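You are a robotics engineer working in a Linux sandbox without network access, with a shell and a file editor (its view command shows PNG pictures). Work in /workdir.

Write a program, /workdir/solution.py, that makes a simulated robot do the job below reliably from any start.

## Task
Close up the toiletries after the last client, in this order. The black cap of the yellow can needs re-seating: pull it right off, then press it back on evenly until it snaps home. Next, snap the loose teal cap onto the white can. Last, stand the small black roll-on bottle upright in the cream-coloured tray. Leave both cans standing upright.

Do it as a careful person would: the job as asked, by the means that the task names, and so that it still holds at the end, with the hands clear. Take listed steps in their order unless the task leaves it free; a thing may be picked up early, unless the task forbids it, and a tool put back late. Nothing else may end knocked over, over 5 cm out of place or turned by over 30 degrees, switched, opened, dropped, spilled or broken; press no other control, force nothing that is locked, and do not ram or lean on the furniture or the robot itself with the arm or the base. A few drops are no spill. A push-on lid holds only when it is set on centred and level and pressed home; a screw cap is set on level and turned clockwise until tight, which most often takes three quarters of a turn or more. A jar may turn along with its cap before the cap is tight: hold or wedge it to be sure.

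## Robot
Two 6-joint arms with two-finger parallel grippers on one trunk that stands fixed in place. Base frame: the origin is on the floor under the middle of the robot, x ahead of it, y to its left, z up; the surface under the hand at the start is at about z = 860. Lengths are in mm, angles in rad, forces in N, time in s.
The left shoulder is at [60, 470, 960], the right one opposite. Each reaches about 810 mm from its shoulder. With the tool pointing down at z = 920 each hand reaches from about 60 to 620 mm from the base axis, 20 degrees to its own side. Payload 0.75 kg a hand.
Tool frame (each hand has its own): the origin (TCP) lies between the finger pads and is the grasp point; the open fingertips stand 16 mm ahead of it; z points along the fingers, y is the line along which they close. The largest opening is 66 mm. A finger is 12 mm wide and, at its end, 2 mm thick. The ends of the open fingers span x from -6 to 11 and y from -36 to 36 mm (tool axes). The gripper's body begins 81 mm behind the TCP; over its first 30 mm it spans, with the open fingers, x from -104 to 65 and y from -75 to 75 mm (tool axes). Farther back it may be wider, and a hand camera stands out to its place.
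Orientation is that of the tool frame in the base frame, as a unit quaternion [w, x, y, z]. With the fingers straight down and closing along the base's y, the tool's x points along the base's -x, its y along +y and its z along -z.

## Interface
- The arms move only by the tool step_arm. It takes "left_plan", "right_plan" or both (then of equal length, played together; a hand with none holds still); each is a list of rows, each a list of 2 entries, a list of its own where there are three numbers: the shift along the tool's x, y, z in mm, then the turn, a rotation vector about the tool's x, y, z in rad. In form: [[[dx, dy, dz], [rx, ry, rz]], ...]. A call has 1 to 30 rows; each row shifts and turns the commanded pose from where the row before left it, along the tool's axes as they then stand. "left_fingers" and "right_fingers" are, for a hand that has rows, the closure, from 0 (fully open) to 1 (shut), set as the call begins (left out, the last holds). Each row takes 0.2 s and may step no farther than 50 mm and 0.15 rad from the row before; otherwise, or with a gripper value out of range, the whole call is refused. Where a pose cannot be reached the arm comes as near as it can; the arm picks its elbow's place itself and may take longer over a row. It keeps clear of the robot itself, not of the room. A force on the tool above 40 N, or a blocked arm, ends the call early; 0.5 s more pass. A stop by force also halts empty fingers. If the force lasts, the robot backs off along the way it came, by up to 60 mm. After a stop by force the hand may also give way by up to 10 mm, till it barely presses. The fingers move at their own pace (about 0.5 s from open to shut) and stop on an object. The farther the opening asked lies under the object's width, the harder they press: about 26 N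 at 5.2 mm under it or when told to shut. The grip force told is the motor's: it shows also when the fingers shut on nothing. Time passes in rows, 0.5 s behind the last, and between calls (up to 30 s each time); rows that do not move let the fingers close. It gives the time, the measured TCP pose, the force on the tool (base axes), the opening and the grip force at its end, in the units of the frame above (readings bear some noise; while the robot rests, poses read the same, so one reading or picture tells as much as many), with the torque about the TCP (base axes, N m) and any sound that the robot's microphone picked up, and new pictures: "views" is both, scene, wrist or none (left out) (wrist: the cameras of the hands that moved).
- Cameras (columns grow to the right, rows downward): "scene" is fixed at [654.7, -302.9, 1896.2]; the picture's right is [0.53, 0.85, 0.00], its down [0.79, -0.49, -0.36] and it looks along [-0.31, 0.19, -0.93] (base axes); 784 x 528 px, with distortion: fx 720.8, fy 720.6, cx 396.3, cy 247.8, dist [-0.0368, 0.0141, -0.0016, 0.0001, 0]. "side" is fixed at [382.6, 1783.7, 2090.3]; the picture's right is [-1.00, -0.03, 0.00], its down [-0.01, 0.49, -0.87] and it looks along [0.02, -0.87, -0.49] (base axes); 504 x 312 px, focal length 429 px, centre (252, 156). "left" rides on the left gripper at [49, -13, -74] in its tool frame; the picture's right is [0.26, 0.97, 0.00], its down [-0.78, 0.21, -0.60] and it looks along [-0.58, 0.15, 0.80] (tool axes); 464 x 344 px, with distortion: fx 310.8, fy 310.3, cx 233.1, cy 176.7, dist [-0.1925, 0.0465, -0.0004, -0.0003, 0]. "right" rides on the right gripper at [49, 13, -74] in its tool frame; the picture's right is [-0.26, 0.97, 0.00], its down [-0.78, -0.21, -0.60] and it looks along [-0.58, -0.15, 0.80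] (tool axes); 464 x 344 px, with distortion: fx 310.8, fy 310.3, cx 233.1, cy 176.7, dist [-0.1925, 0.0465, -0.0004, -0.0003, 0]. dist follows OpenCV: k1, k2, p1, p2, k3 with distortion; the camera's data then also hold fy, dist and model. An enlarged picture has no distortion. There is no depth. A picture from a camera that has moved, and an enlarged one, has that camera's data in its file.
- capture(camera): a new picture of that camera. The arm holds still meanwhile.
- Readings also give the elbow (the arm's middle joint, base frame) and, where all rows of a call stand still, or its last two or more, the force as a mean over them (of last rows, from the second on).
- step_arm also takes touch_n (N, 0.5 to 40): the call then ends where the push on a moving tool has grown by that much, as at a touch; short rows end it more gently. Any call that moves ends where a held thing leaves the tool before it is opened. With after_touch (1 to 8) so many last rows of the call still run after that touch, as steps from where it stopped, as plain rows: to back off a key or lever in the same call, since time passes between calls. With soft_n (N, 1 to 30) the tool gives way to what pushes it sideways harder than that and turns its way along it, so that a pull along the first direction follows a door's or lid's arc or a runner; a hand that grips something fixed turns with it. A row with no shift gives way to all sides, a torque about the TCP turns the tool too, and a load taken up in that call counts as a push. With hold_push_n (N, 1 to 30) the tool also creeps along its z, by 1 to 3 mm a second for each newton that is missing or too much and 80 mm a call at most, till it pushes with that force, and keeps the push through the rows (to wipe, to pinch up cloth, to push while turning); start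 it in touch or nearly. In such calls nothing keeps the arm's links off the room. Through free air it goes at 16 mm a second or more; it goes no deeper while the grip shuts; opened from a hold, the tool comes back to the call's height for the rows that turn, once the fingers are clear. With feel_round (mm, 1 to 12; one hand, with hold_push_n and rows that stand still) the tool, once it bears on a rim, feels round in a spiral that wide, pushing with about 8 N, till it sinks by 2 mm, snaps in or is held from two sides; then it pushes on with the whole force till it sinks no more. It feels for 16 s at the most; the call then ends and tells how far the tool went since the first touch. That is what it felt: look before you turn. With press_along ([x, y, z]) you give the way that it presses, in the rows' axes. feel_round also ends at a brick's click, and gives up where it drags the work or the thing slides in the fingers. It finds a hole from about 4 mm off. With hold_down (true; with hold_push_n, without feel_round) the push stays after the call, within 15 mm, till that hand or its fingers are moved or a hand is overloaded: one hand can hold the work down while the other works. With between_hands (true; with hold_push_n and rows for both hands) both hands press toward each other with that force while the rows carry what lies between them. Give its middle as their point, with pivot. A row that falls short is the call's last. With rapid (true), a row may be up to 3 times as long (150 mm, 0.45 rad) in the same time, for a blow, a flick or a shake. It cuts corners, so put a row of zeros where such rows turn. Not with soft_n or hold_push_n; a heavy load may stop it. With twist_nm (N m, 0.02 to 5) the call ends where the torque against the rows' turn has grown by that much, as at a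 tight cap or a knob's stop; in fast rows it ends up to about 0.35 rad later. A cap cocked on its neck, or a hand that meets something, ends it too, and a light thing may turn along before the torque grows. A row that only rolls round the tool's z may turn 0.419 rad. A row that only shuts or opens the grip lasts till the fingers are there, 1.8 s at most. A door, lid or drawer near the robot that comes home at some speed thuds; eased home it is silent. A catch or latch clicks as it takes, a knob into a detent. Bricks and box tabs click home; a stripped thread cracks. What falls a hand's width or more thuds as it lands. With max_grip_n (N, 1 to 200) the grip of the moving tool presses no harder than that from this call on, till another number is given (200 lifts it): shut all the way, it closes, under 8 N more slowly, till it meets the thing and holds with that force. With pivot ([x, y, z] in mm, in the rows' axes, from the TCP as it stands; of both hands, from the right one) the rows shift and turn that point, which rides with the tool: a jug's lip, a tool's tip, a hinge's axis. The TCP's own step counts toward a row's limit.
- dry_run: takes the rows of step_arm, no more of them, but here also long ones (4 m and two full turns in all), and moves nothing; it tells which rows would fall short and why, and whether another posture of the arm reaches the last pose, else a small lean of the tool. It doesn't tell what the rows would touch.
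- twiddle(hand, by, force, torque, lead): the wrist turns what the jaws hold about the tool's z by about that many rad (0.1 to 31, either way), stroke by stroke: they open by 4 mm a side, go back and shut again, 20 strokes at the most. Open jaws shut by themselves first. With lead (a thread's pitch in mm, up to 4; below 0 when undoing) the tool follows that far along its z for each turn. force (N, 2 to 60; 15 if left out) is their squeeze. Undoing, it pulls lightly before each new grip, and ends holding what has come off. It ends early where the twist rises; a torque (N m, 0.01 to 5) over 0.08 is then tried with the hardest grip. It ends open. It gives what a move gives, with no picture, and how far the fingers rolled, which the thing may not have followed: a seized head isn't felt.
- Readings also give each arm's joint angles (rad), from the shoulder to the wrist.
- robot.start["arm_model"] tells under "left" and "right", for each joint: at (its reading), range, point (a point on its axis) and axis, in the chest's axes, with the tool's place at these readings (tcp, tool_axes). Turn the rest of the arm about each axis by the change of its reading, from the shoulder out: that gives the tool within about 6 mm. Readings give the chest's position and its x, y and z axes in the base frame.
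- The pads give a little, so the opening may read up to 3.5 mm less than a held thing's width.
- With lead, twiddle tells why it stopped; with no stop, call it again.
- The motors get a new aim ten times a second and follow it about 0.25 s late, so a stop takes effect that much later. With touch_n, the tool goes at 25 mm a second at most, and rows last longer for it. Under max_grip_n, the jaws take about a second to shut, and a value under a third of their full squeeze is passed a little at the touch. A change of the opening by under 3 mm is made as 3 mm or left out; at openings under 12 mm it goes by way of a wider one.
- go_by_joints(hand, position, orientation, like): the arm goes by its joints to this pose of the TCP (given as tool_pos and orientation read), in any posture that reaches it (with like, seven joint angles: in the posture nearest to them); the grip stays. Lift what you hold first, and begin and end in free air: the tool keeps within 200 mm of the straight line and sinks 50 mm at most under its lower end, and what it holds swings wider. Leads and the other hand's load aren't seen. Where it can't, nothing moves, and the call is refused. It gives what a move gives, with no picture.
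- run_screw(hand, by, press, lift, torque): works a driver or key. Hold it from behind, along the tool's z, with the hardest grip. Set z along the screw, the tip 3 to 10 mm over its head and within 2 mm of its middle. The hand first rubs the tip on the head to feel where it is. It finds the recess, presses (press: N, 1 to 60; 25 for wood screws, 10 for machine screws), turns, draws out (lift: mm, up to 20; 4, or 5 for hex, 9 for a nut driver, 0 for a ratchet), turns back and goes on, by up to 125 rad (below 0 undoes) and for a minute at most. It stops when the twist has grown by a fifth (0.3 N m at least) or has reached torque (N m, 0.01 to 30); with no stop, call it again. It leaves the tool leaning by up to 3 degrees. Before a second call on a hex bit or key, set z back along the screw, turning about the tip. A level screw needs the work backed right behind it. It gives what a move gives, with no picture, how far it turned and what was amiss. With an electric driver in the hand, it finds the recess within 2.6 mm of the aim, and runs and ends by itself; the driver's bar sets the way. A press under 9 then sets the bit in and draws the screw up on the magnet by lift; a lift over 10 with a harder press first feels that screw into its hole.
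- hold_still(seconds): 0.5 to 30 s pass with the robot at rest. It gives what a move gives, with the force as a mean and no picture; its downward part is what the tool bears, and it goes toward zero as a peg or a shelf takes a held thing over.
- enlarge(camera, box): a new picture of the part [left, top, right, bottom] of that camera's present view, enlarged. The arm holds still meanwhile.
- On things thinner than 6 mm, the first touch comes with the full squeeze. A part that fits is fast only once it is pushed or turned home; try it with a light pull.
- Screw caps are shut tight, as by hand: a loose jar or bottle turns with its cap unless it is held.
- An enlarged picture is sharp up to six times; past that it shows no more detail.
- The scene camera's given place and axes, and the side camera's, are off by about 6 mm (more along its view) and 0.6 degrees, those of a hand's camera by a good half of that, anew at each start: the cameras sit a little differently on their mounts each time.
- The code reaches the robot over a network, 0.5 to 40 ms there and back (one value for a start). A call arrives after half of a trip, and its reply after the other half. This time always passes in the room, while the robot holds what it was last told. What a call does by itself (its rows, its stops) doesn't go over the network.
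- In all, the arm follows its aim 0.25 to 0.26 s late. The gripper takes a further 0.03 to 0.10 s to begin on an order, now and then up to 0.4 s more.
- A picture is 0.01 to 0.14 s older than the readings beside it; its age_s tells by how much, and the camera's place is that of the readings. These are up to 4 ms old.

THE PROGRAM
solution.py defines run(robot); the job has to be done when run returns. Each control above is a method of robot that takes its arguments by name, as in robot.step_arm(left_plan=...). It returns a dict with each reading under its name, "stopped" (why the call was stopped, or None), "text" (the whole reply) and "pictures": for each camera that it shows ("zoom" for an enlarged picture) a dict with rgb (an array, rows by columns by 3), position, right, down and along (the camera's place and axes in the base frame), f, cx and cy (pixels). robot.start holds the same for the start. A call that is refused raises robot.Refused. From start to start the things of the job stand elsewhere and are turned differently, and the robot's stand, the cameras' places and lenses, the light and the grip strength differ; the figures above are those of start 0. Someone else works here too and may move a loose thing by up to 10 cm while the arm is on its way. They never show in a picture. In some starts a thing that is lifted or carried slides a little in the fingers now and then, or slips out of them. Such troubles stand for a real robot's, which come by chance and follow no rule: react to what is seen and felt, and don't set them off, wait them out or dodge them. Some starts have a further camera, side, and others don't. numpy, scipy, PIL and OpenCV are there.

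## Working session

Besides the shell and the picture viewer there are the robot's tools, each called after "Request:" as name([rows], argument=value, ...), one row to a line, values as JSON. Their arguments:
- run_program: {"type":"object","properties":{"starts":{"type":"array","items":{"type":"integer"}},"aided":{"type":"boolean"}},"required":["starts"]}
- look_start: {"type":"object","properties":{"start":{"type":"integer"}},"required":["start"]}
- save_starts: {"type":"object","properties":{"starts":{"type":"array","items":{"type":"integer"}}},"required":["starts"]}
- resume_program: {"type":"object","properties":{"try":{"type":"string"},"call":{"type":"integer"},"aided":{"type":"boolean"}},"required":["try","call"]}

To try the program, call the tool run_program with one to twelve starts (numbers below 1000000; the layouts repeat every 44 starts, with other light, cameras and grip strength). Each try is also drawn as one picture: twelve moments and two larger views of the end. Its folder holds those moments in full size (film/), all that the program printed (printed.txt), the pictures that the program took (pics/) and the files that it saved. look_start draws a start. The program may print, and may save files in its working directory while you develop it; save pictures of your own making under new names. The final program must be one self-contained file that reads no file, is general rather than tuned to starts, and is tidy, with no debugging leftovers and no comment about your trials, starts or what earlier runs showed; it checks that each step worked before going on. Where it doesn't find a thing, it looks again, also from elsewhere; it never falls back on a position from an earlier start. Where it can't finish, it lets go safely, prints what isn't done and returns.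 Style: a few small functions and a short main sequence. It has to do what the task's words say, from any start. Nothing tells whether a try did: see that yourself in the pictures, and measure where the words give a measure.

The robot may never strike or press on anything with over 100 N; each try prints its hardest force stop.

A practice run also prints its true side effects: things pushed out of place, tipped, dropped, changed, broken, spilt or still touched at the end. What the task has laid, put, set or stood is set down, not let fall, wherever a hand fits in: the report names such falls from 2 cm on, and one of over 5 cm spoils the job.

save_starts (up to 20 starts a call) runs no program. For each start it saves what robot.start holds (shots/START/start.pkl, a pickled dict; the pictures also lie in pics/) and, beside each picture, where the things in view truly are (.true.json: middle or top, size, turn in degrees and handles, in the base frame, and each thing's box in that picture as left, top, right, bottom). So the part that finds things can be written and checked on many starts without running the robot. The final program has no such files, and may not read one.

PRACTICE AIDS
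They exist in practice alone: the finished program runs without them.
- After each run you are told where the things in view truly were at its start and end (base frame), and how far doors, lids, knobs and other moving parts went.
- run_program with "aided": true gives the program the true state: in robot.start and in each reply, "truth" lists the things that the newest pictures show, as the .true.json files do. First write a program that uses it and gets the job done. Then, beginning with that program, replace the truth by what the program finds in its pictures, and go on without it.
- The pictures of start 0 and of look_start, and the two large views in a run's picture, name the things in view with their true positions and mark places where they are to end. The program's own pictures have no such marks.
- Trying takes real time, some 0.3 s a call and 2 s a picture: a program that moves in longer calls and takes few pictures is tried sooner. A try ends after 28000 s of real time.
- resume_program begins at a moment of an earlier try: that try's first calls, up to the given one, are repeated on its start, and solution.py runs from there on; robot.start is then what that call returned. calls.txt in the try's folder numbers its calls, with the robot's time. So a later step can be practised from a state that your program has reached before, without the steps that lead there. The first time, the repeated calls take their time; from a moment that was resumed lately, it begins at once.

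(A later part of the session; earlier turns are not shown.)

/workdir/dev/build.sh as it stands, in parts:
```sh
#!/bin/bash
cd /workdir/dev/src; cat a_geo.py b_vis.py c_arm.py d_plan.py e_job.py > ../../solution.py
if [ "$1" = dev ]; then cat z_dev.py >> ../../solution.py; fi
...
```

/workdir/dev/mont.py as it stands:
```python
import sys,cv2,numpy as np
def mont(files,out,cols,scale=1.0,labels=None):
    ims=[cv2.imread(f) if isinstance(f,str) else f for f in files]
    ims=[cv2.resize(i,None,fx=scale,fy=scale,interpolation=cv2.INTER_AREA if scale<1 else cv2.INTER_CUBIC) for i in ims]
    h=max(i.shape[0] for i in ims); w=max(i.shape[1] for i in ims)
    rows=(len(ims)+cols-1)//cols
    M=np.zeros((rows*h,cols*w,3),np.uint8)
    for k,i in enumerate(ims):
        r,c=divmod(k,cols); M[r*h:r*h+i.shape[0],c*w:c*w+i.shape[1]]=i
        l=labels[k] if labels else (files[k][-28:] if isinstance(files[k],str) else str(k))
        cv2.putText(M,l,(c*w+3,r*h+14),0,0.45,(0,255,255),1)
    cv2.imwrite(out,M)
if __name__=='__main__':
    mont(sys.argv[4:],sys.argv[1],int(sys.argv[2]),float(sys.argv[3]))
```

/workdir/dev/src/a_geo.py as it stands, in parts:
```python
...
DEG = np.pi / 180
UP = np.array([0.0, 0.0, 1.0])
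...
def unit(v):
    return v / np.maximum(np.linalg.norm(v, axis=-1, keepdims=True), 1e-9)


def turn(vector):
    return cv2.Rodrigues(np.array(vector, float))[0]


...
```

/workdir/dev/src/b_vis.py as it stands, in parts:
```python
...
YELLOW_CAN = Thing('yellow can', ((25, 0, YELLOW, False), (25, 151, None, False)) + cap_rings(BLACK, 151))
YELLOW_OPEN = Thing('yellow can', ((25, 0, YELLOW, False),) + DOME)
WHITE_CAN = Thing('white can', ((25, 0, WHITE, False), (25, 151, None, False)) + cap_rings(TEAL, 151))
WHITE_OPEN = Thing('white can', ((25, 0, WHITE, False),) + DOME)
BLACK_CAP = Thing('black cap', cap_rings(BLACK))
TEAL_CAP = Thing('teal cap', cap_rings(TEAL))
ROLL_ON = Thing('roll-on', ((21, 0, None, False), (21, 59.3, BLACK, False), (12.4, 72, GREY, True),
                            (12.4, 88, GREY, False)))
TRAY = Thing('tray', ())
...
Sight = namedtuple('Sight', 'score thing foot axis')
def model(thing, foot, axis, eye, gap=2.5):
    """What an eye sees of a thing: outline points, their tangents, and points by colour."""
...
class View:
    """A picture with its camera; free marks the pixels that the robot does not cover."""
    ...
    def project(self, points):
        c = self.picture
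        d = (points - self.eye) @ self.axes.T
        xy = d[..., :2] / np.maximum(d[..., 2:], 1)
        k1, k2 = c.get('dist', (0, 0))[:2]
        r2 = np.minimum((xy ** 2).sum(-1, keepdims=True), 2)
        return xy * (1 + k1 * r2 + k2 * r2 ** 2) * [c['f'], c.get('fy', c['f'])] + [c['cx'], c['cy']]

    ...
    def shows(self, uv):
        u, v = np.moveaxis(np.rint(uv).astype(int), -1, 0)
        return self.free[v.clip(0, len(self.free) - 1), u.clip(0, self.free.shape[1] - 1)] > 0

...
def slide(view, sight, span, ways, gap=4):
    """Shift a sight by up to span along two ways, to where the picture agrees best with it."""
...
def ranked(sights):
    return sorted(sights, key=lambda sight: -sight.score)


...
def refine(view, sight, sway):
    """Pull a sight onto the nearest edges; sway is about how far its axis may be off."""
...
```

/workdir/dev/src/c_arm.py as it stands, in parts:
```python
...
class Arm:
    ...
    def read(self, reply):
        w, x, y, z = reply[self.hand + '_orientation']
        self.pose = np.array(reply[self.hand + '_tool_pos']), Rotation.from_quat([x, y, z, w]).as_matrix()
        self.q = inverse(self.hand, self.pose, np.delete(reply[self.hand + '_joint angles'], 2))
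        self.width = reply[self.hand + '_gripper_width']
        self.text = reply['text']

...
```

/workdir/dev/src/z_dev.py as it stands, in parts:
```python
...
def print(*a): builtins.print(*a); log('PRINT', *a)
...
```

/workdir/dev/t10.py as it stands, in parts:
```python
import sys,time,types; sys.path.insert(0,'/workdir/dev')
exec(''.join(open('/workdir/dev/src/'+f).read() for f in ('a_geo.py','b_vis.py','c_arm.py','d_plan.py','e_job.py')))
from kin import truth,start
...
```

Request:
run_program(starts=[2,3,8,19], aided=true)

```text
start 2: the program ran to its end; ended at 118 s after 96 calls; force stops 0; side effects: dry shampoo/cap is still touched; dry shampoo/cap does not stay where it was left; picture: runs/014_start2/film.png
truly, at the start (base frame, mm): mousse can middle [511.0, -78.0, 950.0], turned 68.0 degrees; dry shampoo can middle [506.0, 45.0, 950.0], turned 116.0 degrees; roll on bottle middle [262.0, -512.0, 904.0], turned -151.0 degrees; sorting tray top [496.0, -322.0, 864.0], turned -178.0 degrees; mousse cap middle [511.0, -78.0, 1035.0], turned 68.0 degrees; sorting tray middle [496.0, -322.0, 882.0], turned -178.0 degrees; pumice stone middle [580.0, 590.0, 872.0], turned -75.0 degrees; teal gel nail stand middle [580.0, 350.0, 873.0], turned -90.0 degrees; dry shampoo cap middle [390.0, 130.0, 884.0], turned -90.0 degrees; red gel nail stand middle [630.0, 450.0, 873.0], turned -90.0 degrees
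truly, at the end (base frame, mm): mousse can middle [485.0, -76.0, 950.0], turned 70.0 degrees; dry shampoo can middle [506.0, 45.0, 950.0], turned 116.0 degrees; roll on bottle middle [262.0, -512.0, 904.0], turned -151.0 degrees; sorting tray top [496.0, -322.0, 864.0], turned -178.0 degrees; dry shampoo cap middle [476.0, 54.0, 1060.0], turned -68.0 degrees; mousse cap middle [485.0, -76.0, 1035.0], turned 69.0 degrees; wax tin middle [620.0, 150.0, 895.0], turned -90.0 degrees; rechargeable battery middle [630.0, -12.0, 885.0], turned -90.0 degrees; rechargeable battery middle [650.0, 20.0, 885.0], turned -90.0 degrees; rechargeable battery middle [650.0, -44.0, 885.0], turned -90.0 degrees; rechargeable battery middle [630.0, -76.0, 885.0], turned -90.0 degrees; nail polish bottle middle [610.0, 250.0, 896.0], turned -70.0 degrees; wax warmer dial middle [723.0, 140.0, 903.0], turned to 0.0 degrees (shut 0.0, open 240.0); nail polish bottle middle [670.0, 270.0, 896.0], turned -90.0 degrees; teal gel nail stand middle [580.0, 350.0, 873.0], turned -90.0 degrees; electric toothbrush middle [700.0, -230.0, 971.0], turned -90.0 degrees
truly, parts that move: battery charger switch turns from 0 (shut) to 20 (open) degrees: 0 at the start, 0 to 0 on the way, 0 at the end; wax warmer dial turns from 0 (shut) to 240 (open) degrees: 0 at the start, 0 to 0 on the way, 0 at the end
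CRASH Trouble('the cap does not snap home')

start 3: the program ran to its end; ended at 84 s after 67 calls; force stops 0; side effects: dry shampoo/cap is still touched; picture: runs/014_start3/film.png
truly, at the start (base frame, mm): mousse can middle [475.0, 0.0, 950.0], turned 138.0 degrees; dry shampoo can middle [528.0, 115.0, 950.0], turned 163.0 degrees; roll on bottle middle [484.0, -339.0, 904.0], turned -1.0 degrees; sorting tray top [492.0, -204.0, 864.0], turned -92.0 degrees; bath sponge middle [450.0, -450.0, 876.0]; mousse cap middle [475.0, 0.0, 1035.0], turned 138.0 degrees; dry shampoo cap middle [440.0, 230.0, 884.0], turned -90.0 degrees; sorting tray middle [492.0, -204.0, 882.0], turned -92.0 degrees; glass cloth middle [702.0, -482.0, 863.0], its own corners [[584.0, -376.0, 863.0], [594.0, -593.0, 863.0], [813.0, -584.0, 863.0], [804.0, -367.0, 863.0]], 100% lying open
truly, at the end (base frame, mm): mousse can middle [477.0, 1.0, 950.0], turned 139.0 degrees; dry shampoo can middle [528.0, 115.0, 950.0], turned 163.0 degrees; roll on bottle middle [484.0, -339.0, 904.0], turned -1.0 degrees; sorting tray top [492.0, -204.0, 864.0], turned -92.0 degrees; dry shampoo cap middle [477.0, 158.0, 1081.0], turned -74.0 degrees; mousse cap middle [477.0, 1.0, 1035.0], turned 138.0 degrees; wax tin middle [670.0, 250.0, 895.0], turned -90.0 degrees; rechargeable battery middle [680.0, 88.0, 885.0], turned -90.0 degrees; rechargeable battery middle [700.0, 120.0, 885.0], turned -90.0 degrees; rechargeable battery middle [680.0, 24.0, 885.0], turned -90.0 degrees; rechargeable battery middle [700.0, 56.0, 885.0], turned -90.0 degrees; nail polish bottle middle [660.0, 350.0, 896.0], turned -70.0 degrees; wax warmer dial middle [773.0, 240.0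, 903.0], turned to 0.0 degrees (shut 0.0, open 240.0); nail polish bottle middle [720.0, 370.0, 896.0], turned -90.0 degrees; teal gel nail stand middle [630.0, 450.0, 873.0], turned -90.0 degrees; sorting tray middle [492.0, -204.0, 882.0], turned -92.0 degrees
truly, parts that move: wax warmer dial turns from 0 (shut) to 240 (open) degrees: 0 at the start, 0 to 0 on the way, 0 at the end; battery charger switch turns from 0 (shut) to 20 (open) degrees: 0 at the start, 0 to 0 on the way, 0 at the end; charger contact spring slides from 0 (shut) to 5 (open) mm: -0 at the start, -0 to -0 on the way, -0 at the end
CRASH Trouble('the white can is not where it was')

start 8: the program ran to its end; ended at 23 s after 14 calls; force stops 0; side effects: mousse is still touched; mousse/cap is still touched; picture: runs/014_start8/film.png
truly, at the start (base frame, mm): mousse can middle [418.0, -55.0, 950.0], turned 1.0 degrees; dry shampoo can middle [464.0, 66.0, 950.0], turned 111.0 degrees; roll on bottle middle [319.0, -400.0, 904.0], turned -126.0 degrees; sorting tray top [497.0, -287.0, 864.0], turned 43.0 degrees; mousse cap middle [418.0, -55.0, 1035.0], turned 1.0 degrees; dry shampoo cap middle [390.0, 130.0, 884.0], turned -90.0 degrees; sorting tray middle [497.0, -287.0, 882.0], turned 43.0 degrees; wax tin middle [620.0, 150.0, 895.0], turned -90.0 degrees; rechargeable battery middle [630.0, -12.0, 885.0], turned -90.0 degrees; rechargeable battery middle [630.0, -76.0, 885.0], turned -90.0 degrees
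truly, at the end (base frame, mm): mousse can middle [416.0, -50.0, 951.0], turned -2.0 degrees; dry shampoo can middle [464.0, 66.0, 950.0], turned 111.0 degrees; roll on bottle middle [319.0, -400.0, 904.0], turned -126.0 degrees; sorting tray top [497.0, -287.0, 864.0], turned 43.0 degrees; mousse cap middle [418.0, -46.0, 1036.0], turned -2.0 degrees; dry shampoo cap middle [390.0, 130.0, 884.0], turned -90.0 degrees; rechargeable battery middle [630.0, -12.0, 885.0], turned -90.0 degrees; rechargeable battery middle [630.0, -76.0, 885.0], turned -90.0 degrees; rechargeable battery middle [650.0, -44.0, 885.0], turned -90.0 degrees; rechargeable battery middle [650.0, 20.0, 885.0], turned -90.0 degrees; wax tin middle [620.0, 150.0, 895.0], turned -90.0 degrees; sorting tray middle [497.0, -287.0, 882.0], turned 43.0 degrees; nail polish bottle middle [610.0, 250.0, 896.0], turned -70.0 degrees; wax warmer dial middle [723.0, 140.0, 903.0], turned to 0.0 degrees (shut 0.0, open 240.0); electric toothbrush middle [700.0, -230.0, 971.0], turned -90.0 degrees; battery charger switch middle [782.0, -94.0, 880.0], turned to 0.0 degrees (shut 0.0, open 20.0)
truly, parts that move: battery charger switch turns from 0 (shut) to 20 (open) degrees: 0 at the start, 0 to 0 on the way, 0 at the end; wax warmer dial turns from 0 (shut) to 240 (open) degrees: 0 at the start, 0 to 0 on the way, 0 at the end
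CRASH Trouble('the fingers missed the yellow can')

start 19: the program ran to its end; ended at 83 s after 65 calls; force stops 0; side effects: dry shampoo/cap is still touched; picture: runs/014_start19/film.png
truly, at the start (base frame, mm): mousse can middle [454.0, -71.0, 950.0], turned -123.0 degrees; dry shampoo can middle [486.0, 84.0, 950.0], turned -149.0 degrees; roll on bottle middle [313.0, -418.0, 904.0], turned 89.0 degrees; sorting tray top [388.0, -241.0, 864.0], turned -96.0 degrees; bath sponge middle [400.0, -450.0, 876.0]; mousse cap middle [454.0, -71.0, 1035.0], turned -123.0 degrees; sorting tray middle [388.0, -241.0, 882.0], turned -96.0 degrees; dry shampoo cap middle [390.0, 230.0, 884.0], turned -90.0 degrees; glass cloth middle [652.0, -482.0, 863.0], its own corners [[534.0, -376.0, 863.0], [544.0, -593.0, 863.0], [763.0, -584.0, 863.0], [754.0, -367.0, 863.0]], 100% lying open; rechargeable battery middle [630.0, 88.0, 885.0], turned -90.0 degrees; rechargeable battery middle [630.0, 24.0, 885.0], turned -90.0 degrees
truly, at the end (base frame, mm): mousse can middle [455.0, -70.0, 950.0], turned -121.0 degrees; dry shampoo can middle [486.0, 84.0, 950.0], turned -149.0 degrees; roll on bottle middle [313.0, -418.0, 904.0], turned 89.0 degrees; sorting tray top [388.0, -241.0, 864.0], turned -96.0 degrees; dry shampoo cap middle [443.0, 140.0, 1078.0], turned -72.0 degrees; mousse cap middle [455.0, -70.0, 1035.0], turned -120.0 degrees; rechargeable battery middle [630.0, 88.0, 885.0], turned -90.0 degrees; wax tin middle [620.0, 250.0, 895.0], turned -90.0 degrees; rechargeable battery middle [650.0, 120.0, 885.0], turned -90.0 degrees; rechargeable battery middle [630.0, 24.0, 885.0], turned -90.0 degrees; rechargeable battery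 middle [650.0, 56.0, 885.0], turned -90.0 degrees; nail polish bottle middle [610.0, 350.0, 896.0], turned -70.0 degrees; wax warmer dial middle [723.0, 240.0, 903.0], turned to 0.0 degrees (shut 0.0, open 240.0); nail polish bottle middle [670.0, 370.0, 896.0], turned -90.0 degrees; electric toothbrush middle [700.0, -130.0, 971.0], turned -90.0 degrees; teal gel nail stand middle [580.0, 450.0, 873.0], turned -90.0 degrees
truly, parts that move: battery charger switch turns from 0 (shut) to 20 (open) degrees: 0 at the start, 0 to 0 on the way, 0 at the end; wax warmer dial turns from 0 (shut) to 240 (open) degrees: 0 at the start, 0 to 0 on the way, 0 at the end
CRASH Trouble('the white can is not where it was')
```

```bash
cd /workdir; sed -n '/PLAN transfer/,$p' runs/014_start2/out.txt | grep -v '^  File\|^    [a-z~^]' | cut -c1-180; head -30 runs/014_start8/out.txt| cut -c1-180;  python3 dev/mont.py /tmp/m.png 3 0.75 $(ls runs/014_start2/d*.jpg | tail -7) $(ls runs/014_start3/d*.jpg | tail -2) $(ls runs/014_start8/d*.jpg | tail -3)
```

```text
   PLAN transfer (27.2 (left h25/y-66/p42 h25/y-44/p42))
 63 _j.jump                t=88 l [ 359.9  201.9 1147.1] q5=0.98 F=[ 0. -1.  8.] w=66.0 e=[ 0.4 -0.4 -0.9]
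 64 _j.jump                t=89 l [361.7 204.  914.7] q5=0.46 F=[2. 0. 5.] w=66.0 e=[ 2.2  1.7 -0.3]
      TRUE Bc(485,-76,z1011,t0)
      SEE d16 teal cap s=0.83 top=[399.2 131.7 890.1] d=[ 3.4 11.8  6.1] tilt=[1.2 1.4]
 66 _g.glide               t=91 l [381.2 174.  901.9] q5=0.47 F=[-11.   8.   4.] w=66.0 e=[-0.9  0.6 -1.2] r=0.3
      SEE d17 teal cap s=0.75 top=[398.4 132.3 890.2] d=[-0.8  0.6  0.1] tilt=[1.2 1.5]
 68 _g.glide               t=92 l [394.4 143.9 892.1] q5=0.42 F=[-11.   9.   4.] w=66.0 e=[ 0.5  0.5 -1.1] r=0.5
      SEE d18 teal cap s=0.71 top=[397.6 132.  888.4] d=[-0.9 -0.3 -1.8] tilt=[1.3 1.5]
 70 _g.glide               t=93 l [398.  132.7 889.7] q5=0.41 F=[-11.   9.   3.] w=66.0 e=[0.4 0.7 0.3] r=0.4
 71 take.fingers           t=95 l [399.9 130.8 891. ] q5=0.41 F=[-6.  6.  4.] w=53.0
      TRUE Tc(392,129,z861,t1)
      SEE d19 teal cap s=0.74 top=[399.8 131.4 889.4] d=[ 2.2 -0.6  1. ] tilt=[1.3 1.5]
 73 _g.glide               t=96 l [399.1 131.1 930.4] q5=0.43 F=[-0.  1. -9.] w=53.0 e=[-0.8  0.3 -0.6] r=0.3
      TRUE Tc(393,129,z900,t1)
      SEE d20 teal cap s=0.76 top=[399.1 131.6 928.7] d=[ 0.1 -0.  -0. ] tilt=[1.4 1.4]
 75 _j.jump                t=98 l [ 398.2  131.  1086.1] q5=0.75 F=[ -1.  -1. -10.] w=53.0 e=[-0.9 -0.1 -1.9]
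 76 _j.jump                t=100 l [ 467.4   95.  1084.8] q5=0.63 F=[-13.  13.  -6.] w=53.0 e=[ 0.9 -0.8 -3.2]
 77 _g.glide               t=100 l [ 466.2   96.1 1086.5] q5=0.64 F=[ 6. -3. -6.] w=53.0 e=[-0.3  0.3 -1.5] r=0.5
      TRUE Tc(463,92,z1060,t4)
      SEE d21 teal cap s=0.77 top=[ 465.9   96.6 1084.9] d=[-0.1 -0.   0. ] tilt=[-0.2 -0.4]
      SEE d22 white can s=0.55 top=[ 483.3   40.6 1087.2] d=[-34.   -7.8  66.8] tilt=[1.5 1. ]
 79 _g.glide               t=104 l [ 484.3   40.3 1146.6] q5=0.95 F=[-17.  18. -13.] w=53.0 e=[ 0.1 -0.2 -4.2] r=0.1
 80 _g.glide               t=104 l [ 484.8   39.4 1129.4] q5=0.88 F=[ 21. -20.  10.] w=53.0 e=[ 0.6 -1.1  3.6] r=0.1
 81 _g.glide               t=105 l [ 484.3   39.7 1125.8] q5=0.87 F=[ 19. -20.  10.] w=53.0 e=[ 0.1 -0.8  0. ] r=0.2
      TRUE Tc(482,36,z1100,t1)
      SEE d23 teal cap s=0.74 top=[ 483.9   40.4 1124.2] d=[-0.   0.2 -0. ] tilt=[1.5 1.3]
      SEE d24 white can s=0.51 top=[ 482.1   48.6 1098.2] d=[-1.2  8.  11. ] tilt=[1.5 1. ]
 83 _g.glide               t=106 l [ 483.1   47.6 1128.7] q5=0.85 F=[ 18. -20.   9.] w=53.0 e=[ 0.1 -0.6  0.9] r=0.5
      TRUE Tc(480,44,z1102,t2)
      SEE d25 teal cap s=0.76 top=[ 482.8   48.3 1127.1] d=[ 0. -0. -0.] tilt=[1.5 1.5]
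      SEE d26 white can s=0.61 top=[ 488.7   46.2 1103.6] d=[ 6.5 -2.4  5.3] tilt=[1.5 1. ]
 85 _g.glide               t=108 l [ 489.5   46.9 1121.3] q5=0.87 F=[-18.  15. -12.] w=53.0 e=[-0.   1.  -3.9] r=0.8
 86 fit_teal_cap.seat      t=109 l [ 489.5   47.4 1113.8] q5=0.88 F=[ 3. -3.  6.] w=53.0
 87 fit_teal_cap.seat      t=110 l [ 488.6   48.1 1102.8] q5=0.90 F=[-1.  1.  3.] w=53.0
 88 fit_teal_cap.seat      t=110 l [ 488.    48.7 1096. ] q5=0.90 F=[ 2. -0.  4.] w=53.0
 89 fit_teal_cap.seat      t=111 l [ 486.7   49.7 1086.2] q5=0.92 F=[ 4. -3.  7.] w=53.0
 90 fit_teal_cap.seat      t=112 l [ 485.5   50.7 1078. ] q5=0.92 F=[ 4. -3.  7.] w=53.0
 91 fit_teal_cap.seat      t=113 l [ 484.8   51.3 1070.9] q5=0.92 F=[ 2. -1.  6.] w=53.0
 92 fit_teal_cap.seat      t=114 l [ 484.3   51.5 1069.3] q5=0.93 F=[-2.  0.  6.] w=53.0
 93 fit_teal_cap.seat      t=115 l [ 483.4   52.3 1068.4] q5=0.94 F=[ 0. -1. 10.] w=53.0
 94 fit_teal_cap.seat      t=116 l [ 482.7   52.6 1067.5] q5=0.94 F=[ 9. -9. 18.] w=53.0
 95 fit_teal_cap.seat      t=117 l [ 480.7   54.6 1064.5] q5=0.96 F=[-2.  2. 15.] w=53.0
 96 fit_teal_cap.seat      t=118 l [ 480.3   55.2 1063.7] q5=0.96 F=[ 5. -6. 22.] w=53.0
Traceback (most recent call last):
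<run_path>.Trouble: the cap does not snap home

cpu 29
      TRUE Y(418,-55,z860,t0) W(464,66,z860,t0) Ro(319,-400,z860,t0) Bc(418,-55,z1011,t0) Tc(390,130,z860,t0) Tr(497,-287,z860,t0)
  1 _j.jump                t=2 l [  61.1  217.1 1147.9] q5=1.85 F=[  1. -13.  11.] w=66.0 e=[ 1.1 -2.9 -2.1]
  2 _j.jump                t=4 r [  60.8 -217.9 1149. ] q5=1.85 F=[ 1. 10.  9.] w=66.0 e=[ 0.8  2.1 -1. ]
   SURVEY yellow can* [418. -64.] 0.63 | teal cap [389. 120.] 0.58 | tray [ 496. -299.] 0.74 | roll-on [ 316. -408.] 0.70 | white can [463.  58.] 0.46 |
   PLAN hold (28.6 ((right h100/y49/p12 [0. 0. 0.] 0.8 20) h24/y-46/p42))
  4 _j.jump                t=13 r [ 358.3 -131.1 1146.6] q5=-0.04 F=[0. 2. 7.] w=66.0 e=[ 0.   0.4 -2.4]
  5 _j.jump                t=14 r [ 360.1 -132.8  988.9] q5=-0.66 F=[3. 2. 8.] w=66.0 e=[ 1.8 -1.3 -1.1]
      SEE d00 yellow can s=0.60 top=[ 442.3  -31.1 1047.6] d=[24.5 32.9 12.6] tilt=[ 1.7 -0.5]
  7 _g.glide               t=17 r [411.9 -64.7 981.8] q5=-0.55 F=[-8. -9.  1.] w=66.0 e=[ 1.4 -0.3 -2.8] r=0.5
      SEE d01 yellow can s=0.62 top=[ 434.9  -23.8 1052.5] d=[-7.3  7.4  4.9] tilt=[ 1.7 -0.6]
  9 _g.glide               t=18 r [422.3 -31.7 979.2] q5=-0.51 F=[ -8. -12.   2.] w=66.0 e=[-2.5  0.3 -0.3] r=0.4
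      SEE d02 yellow can s=0.54 top=[ 441.3  -22.  1052.9] d=[6.4 1.7 0.4] tilt=[ 1.7 -0.6]
 11 _g.glide               t=20 r [441.2 -21.9 976.5] q5=-0.49 F=[-11. -10.   2.] w=66.0 e=[ 2.  -0.7 -1.4] r=0.4
 12 _g.glide               t=20 r [438.5 -22.2 980.2] q5=-0.49 F=[ 9. 12. -6.] w=66.0 e=[-0.7 -1.   2.3] r=0.2
 13 _g.glide               t=21 r [438.1 -19.2 976.6] q5=-0.50 F=[-9. -9.  4.] w=66.0 e=[-1.1  2.  -1.3] r=0.3
 14 take.fingers           t=23 r [438.5 -18.5 973.5] q5=-0.50 F=[-7. -7.  3.] w=39.4
Traceback (most recent call last):
  File "solution.py", line 963, in run
    try: _run(_Robot(robot))
         ~~~~^^^^^^^^^^^^^^^
  File "solution.py", line 885, in run
    reseat_black_cap(cell)
    ~~~~~~~~~~~~~~~~^^^^^^
  File "solution.py", line 833, in reseat_black_cap
    home = take(cell, holder, can, hold.grip).foot
           ~~~~^^^^^^^^^^^^^^^^^^^^^^^^^^^^^^
  File "solution.py", line 715, in take
    raise Trouble(f'the fingers missed the {sight.thing.name}')
<run_path>.Trouble: the fingers missed the yellow can
```

View /tmp/m.png

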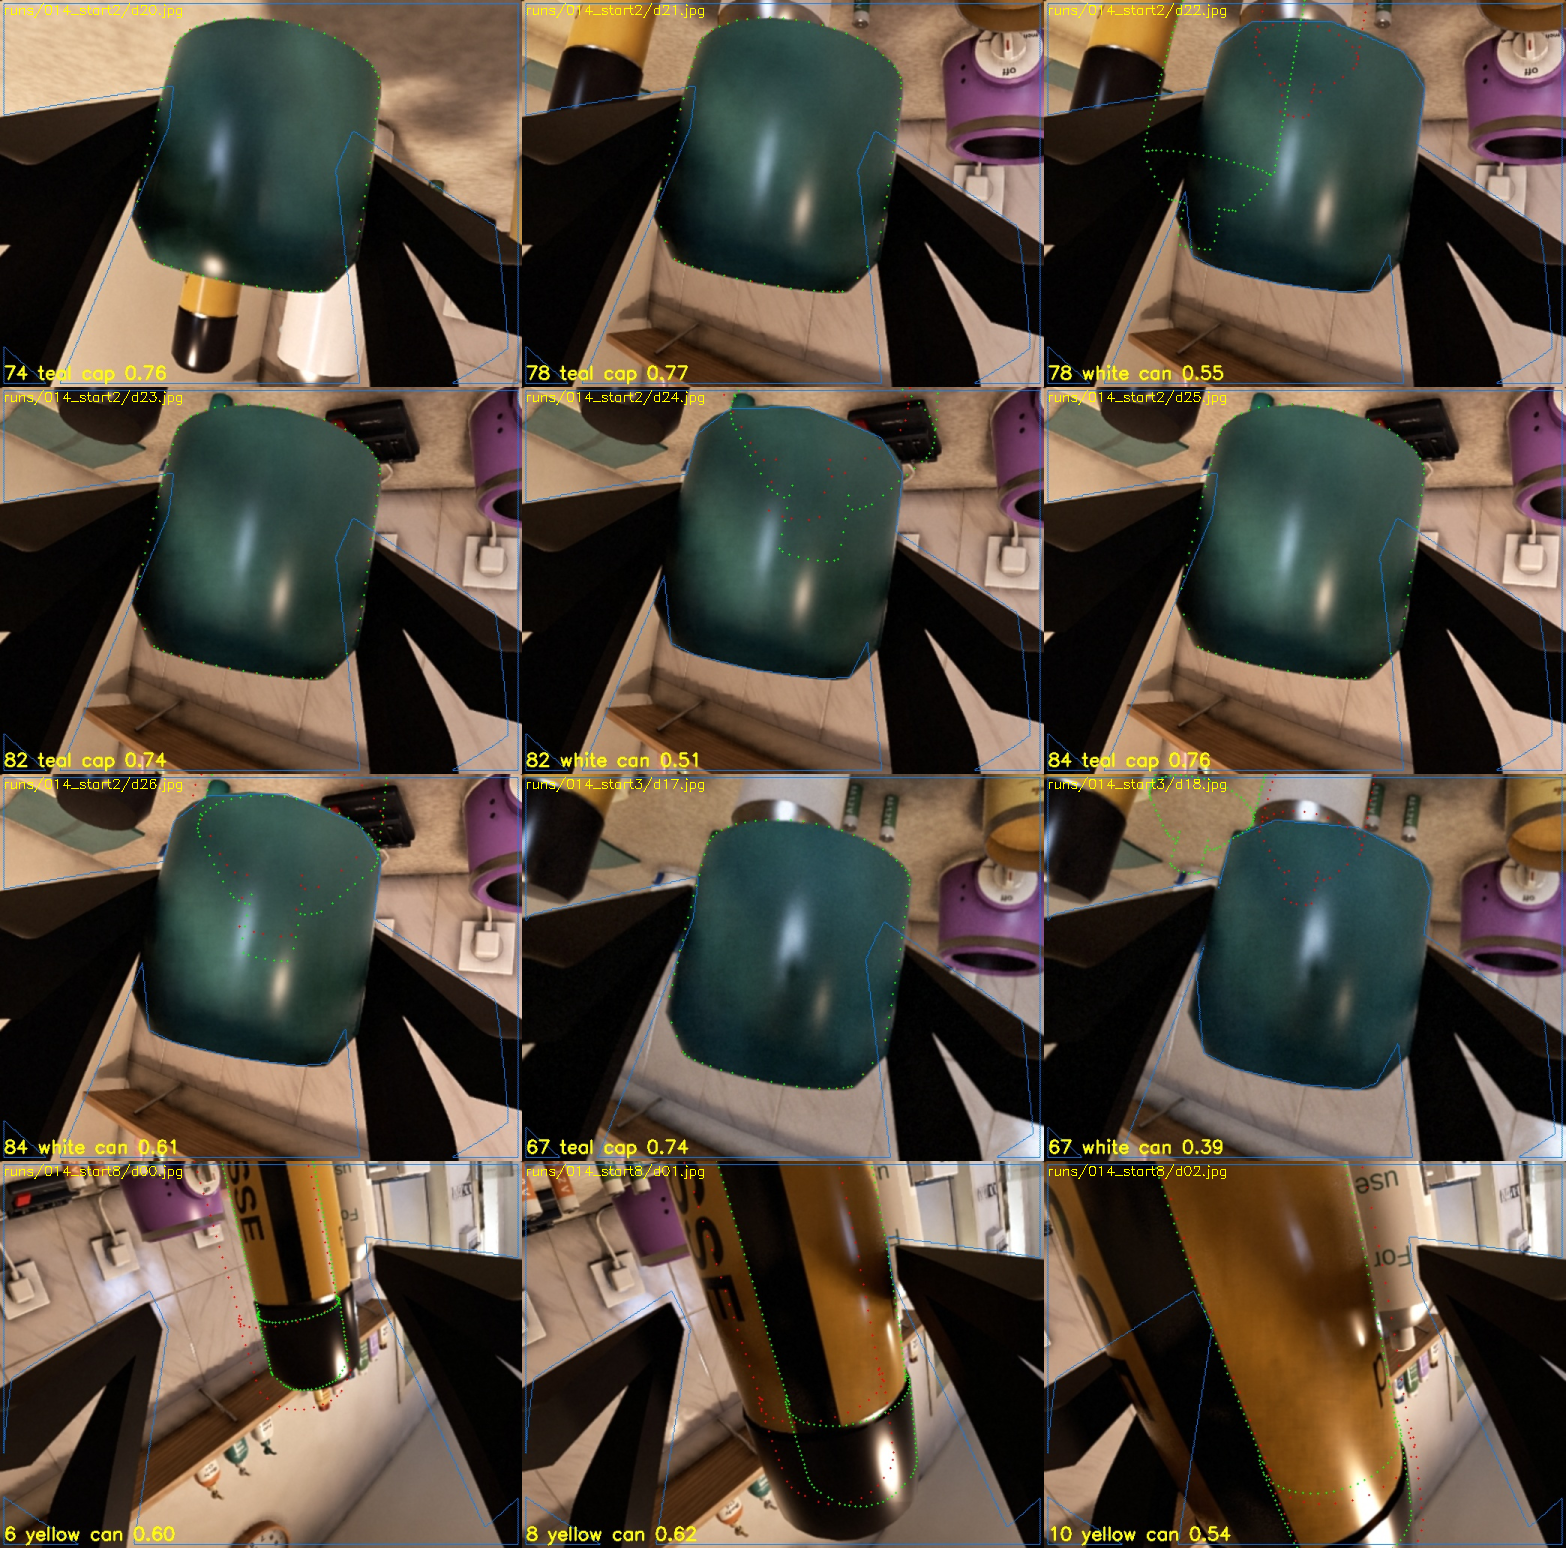

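```bash
cd /workdir; cat > dev/lib.py <<'E'
import sys,time,types,pickle,glob,os,re
sys.path.insert(0,'/workdir/dev')
exec(''.join(open('/workdir/dev/src/'+f).read() for f in ('a_geo.py','b_vis.py','c_arm.py','d_plan.py','e_job.py')))
np.set_printoptions(precision=1,suppress=True,linewidth=200)
THINGS=[YELLOW_CAN,YELLOW_OPEN,WHITE_CAN,WHITE_OPEN,BLACK_CAP,TEAL_CAP,ROLL_ON,TRAY]
def load(f):
    pic,beige,free,th,foot,axis,span,sway=pickle.load(open(f,'rb'))
    v=View(pic,beige); v.free=free
    thing=min((t for t in THINGS if t.name==th[0]),key=lambda t:abs(t.rings[-1][1]-th[1][-1][1]) if t.rings else 0)
    return v,Sight(0,thing,foot,axis),span,sway
def draw(view,sights,txt='',z=1.5):
    im=cv2.resize(view.picture['rgb'][:,:,::-1],None,fx=z,fy=z)
    for g,c in zip(sights,((0,255,0),(0,0,255),(255,0,255),(255,255,0))):
        for p in view.project(model(g.thing,g.foot,g.axis,view.eye)[0]): cv2.circle(im,(int(p[0]*z),int(p[1]*z)),1,c,-1)
    cv2.putText(im,txt,(5,im.shape[0]-10),0,0.5*z,(0,255,255),2); return im
def top(s): return s.foot+s.axis*(s.thing.rings[-1][1]-25)
E
cat > /tmp/a.py <<'E'
exec(open('/workdir/dev/lib.py').read())
view,sight,span,sway=load('runs/014_start8/v00.pkl')
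topz = sight.thing.rings[-1][1] - 25
centre = sight.foot + topz * sight.axis
ray = unit(centre - view.eye)
for depth in np.linspace(-span, span, 2 * int(span / 6) + 1):
    rough=[]
    for roll in np.arange(-2, 3) * 0.035:
        axis = turn(ray * roll) @ sight.axis
        rough.append(slide(view, sight._replace(foot=centre + ray * depth - topz * axis, axis=axis), span, view.axes[:2], 2.5))
    g=ranked(rough)[0]; t=time.time(); r=refine(view,g,sway)
    print(f'{depth:.0f} {g.score:.2f} {top(g)} -> {r.score:.2f} {top(r)} {r.axis[:2]/DEG} {time.time()-t:.3f}')
E
python3 /tmp/a.py; python3 dev/mont.py /tmp/m.png 3 0.75 runs/011_start2/d{04,05,06,09,11}.jpg runs/014_start2/d03.jpg
```

```text
-45 0.08 [ 380.2  -82.1 1016.2] -> 0.54 [ 377.8  -85.1 1014.5] [3.2 1.3] 0.027
-39 0.09 [ 388.6  -75.7 1007.8] -> 0.46 [ 386.4  -77.2 1005.3] [5.9 0.9] 0.024
-32 0.12 [ 393.   -72.5 1011.3] -> 0.49 [ 394.   -70.9 1011.5] [ 3.2 -0.8] 0.025
-26 0.12 [ 396.6  -67.6 1013.9] -> 0.44 [ 394.8  -70.4 1013.6] [-1.2 -4.5] 0.024
-19 0.14 [ 401.9  -65.1 1016.9] -> 0.44 [ 402.7  -64.3 1018.6] [ 3.1 -1.9] 0.023
-13 0.16 [ 405.7  -61.2 1020.5] -> 0.76 [ 415.4  -53.6 1027.9] [ 1.9 -0.5] 0.028
-6 0.19 [ 409.6  -57.1 1023.7] -> 0.77 [ 415.5  -53.7 1027.9] [ 2.  -0.5] 0.024
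0 0.22 [ 414.7  -54.3 1026.5] -> 0.76 [ 415.4  -53.7 1027.9] [ 1.9 -0.5] 0.026
6 0.25 [ 418.9  -51.  1030.2] -> 0.69 [ 417.7  -52.1 1029.8] [ 1.5 -2.8] 0.025
13 0.25 [ 422.9  -46.8 1033. ] -> 0.68 [ 418.2  -51.6 1030.2] [ 1.9 -2.5] 0.028
19 0.23 [ 426.4  -42.2 1036.1] -> 0.73 [ 418.9  -51.  1030.8] [ 0.1 -3.6] 0.029
26 0.23 [ 432.8  -40.  1037.5] -> 0.74 [ 419.   -50.9 1030.9] [ 0.1 -3.7] 0.028
32 0.24 [ 435.5  -36.2 1043.4] -> 0.59 [ 434.9  -37.1 1042.6] [-3.7 -4.8] 0.029
39 0.28 [ 440.   -32.7 1046.2] -> 0.59 [ 442.1  -31.3 1047.5] [ 1.6 -0.7] 0.030
45 0.28 [ 443.9  -28.6 1049.3] -> 0.60 [ 442.3  -31.1 1047.6] [ 1.7 -0.5] 0.029
```

View /tmp/m.png

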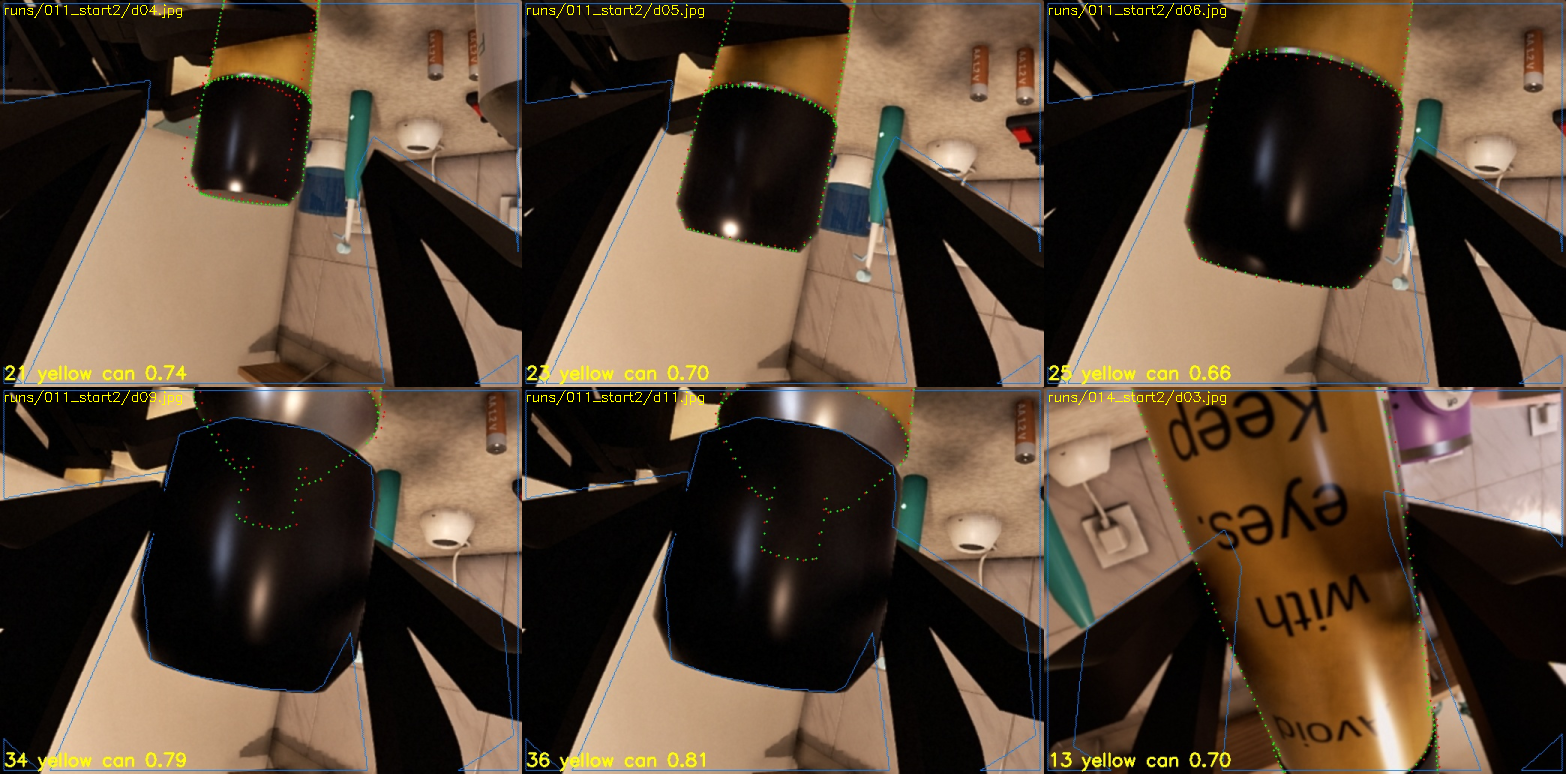

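```bash
cd /workdir; cat > /tmp/a.py <<'E'
exec(open('/workdir/dev/lib.py').read())
view,sight,span,sway=load('runs/014_start2/v22.pkl')
# tool pose at that time (left hand)
E=np.array([49,-13,-74.]); A=np.array([[0.26,0.97,0],[-0.78,0.21,-0.60],[-0.58,0.15,0.80]])
Rt=view.axes.T@A; u,_,vt=np.linalg.svd(Rt); Rt=u@vt; p=view.eye-Rt@E
print(p, Rt[:,2])
fwd=unit(Rt[:,2]*[1,1,0]); left=np.cross(UP,fwd)
print('tool y . left', Rt[:,1]@left)
res=[]
for back in range(20,200,15):
  for up in range(-20,80,10):
    for side in range(-150,151,15):
      foot=p+back*fwd+side*left-(up+151+25)*UP
      worst=1e9
      for d in [np.zeros(3),*(15*np.eye(3)[:2]),*(-15*np.eye(3)[:2]),8*UP,-8*UP]:
        pts=model(WHITE_OPEN,foot+d,UP,view.eye)[0]; pts=pts[pts[:,2]>foot[2]+d[2]+135]
        worst=min(worst,view.shows(view.project(pts)).mean())
      res.append((round(worst,2),back,up,side))
res.sort(key=lambda r:(-r[0],r[1]))
for b in range(20,200,15): print([r for r in res if r[1]==b][:4])
E
python3 /tmp/a.py
```

```text
[ 470.4   95.8 1087.8] [ 0.5 -0.5 -0.7]
tool y . left 0.9998602707237243
[(np.float64(0.73), 20, 40, 60), (np.float64(0.58), 20, 50, 60), (np.float64(0.56), 20, 20, 75), (np.float64(0.55), 20, 30, 60)]
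[(np.float64(0.76), 35, 50, 75), (np.float64(0.74), 35, 40, 75), (np.float64(0.72), 35, 60, 75), (np.float64(0.68), 35, 50, 60)]
[(np.float64(0.77), 50, 40, 90), (np.float64(0.77), 50, 50, 90), (np.float64(0.77), 50, 60, 75), (np.float64(0.76), 50, 60, 90)]
[(np.float64(0.93), 65, 70, 90), (np.float64(0.81), 65, 60, 90), (np.float64(0.77), 65, 30, 105), (np.float64(0.77), 65, 40, 105)]
[(np.float64(0.96), 80, 70, 105), (np.float64(0.87), 80, 60, 105), (np.float64(0.85), 80, 50, 105), (np.float64(0.81), 80, 40, -90)]
[(np.float64(1.0), 95, 60, 120), (np.float64(1.0), 95, 70, 120), (np.float64(0.95), 95, 50, 120), (np.float64(0.85), 95, 40, -105)]
[(np.float64(1.0), 110, 60, 135), (np.float64(1.0), 110, 70, 135), (np.float64(0.92), 110, 50, 135), (np.float64(0.87), 110, 50, -105)]
[(np.float64(1.0), 125, 60, 150), (np.float64(1.0), 125, 70, 135), (np.float64(1.0), 125, 70, 150), (np.float64(0.98), 125, 60, -120)]
[(np.float64(1.0), 140, 70, 150), (np.float64(0.98), 140, 70, -120), (np.float64(0.96), 140, 60, -135), (np.float64(0.96), 140, 70, -135)]
[(np.float64(1.0), 155, 70, -135), (np.float64(0.96), 155, 70, -150), (np.float64(0.94), 155, 70, -120), (np.float64(0.94), 155, 70, 150)]
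[(np.float64(1.0), 170, 70, -150), (np.float64(0.92), 170, 70, -135), (np.float64(0.87), 170, 60, -150), (np.float64(0.87), 170, 70, -120)]
[(np.float64(0.9), 185, 70, -150), (np.float64(0.85), 185, 70, -135), (np.float64(0.76), 185, 60, -150), (np.float64(0.7), 185, 70, -120)]
```

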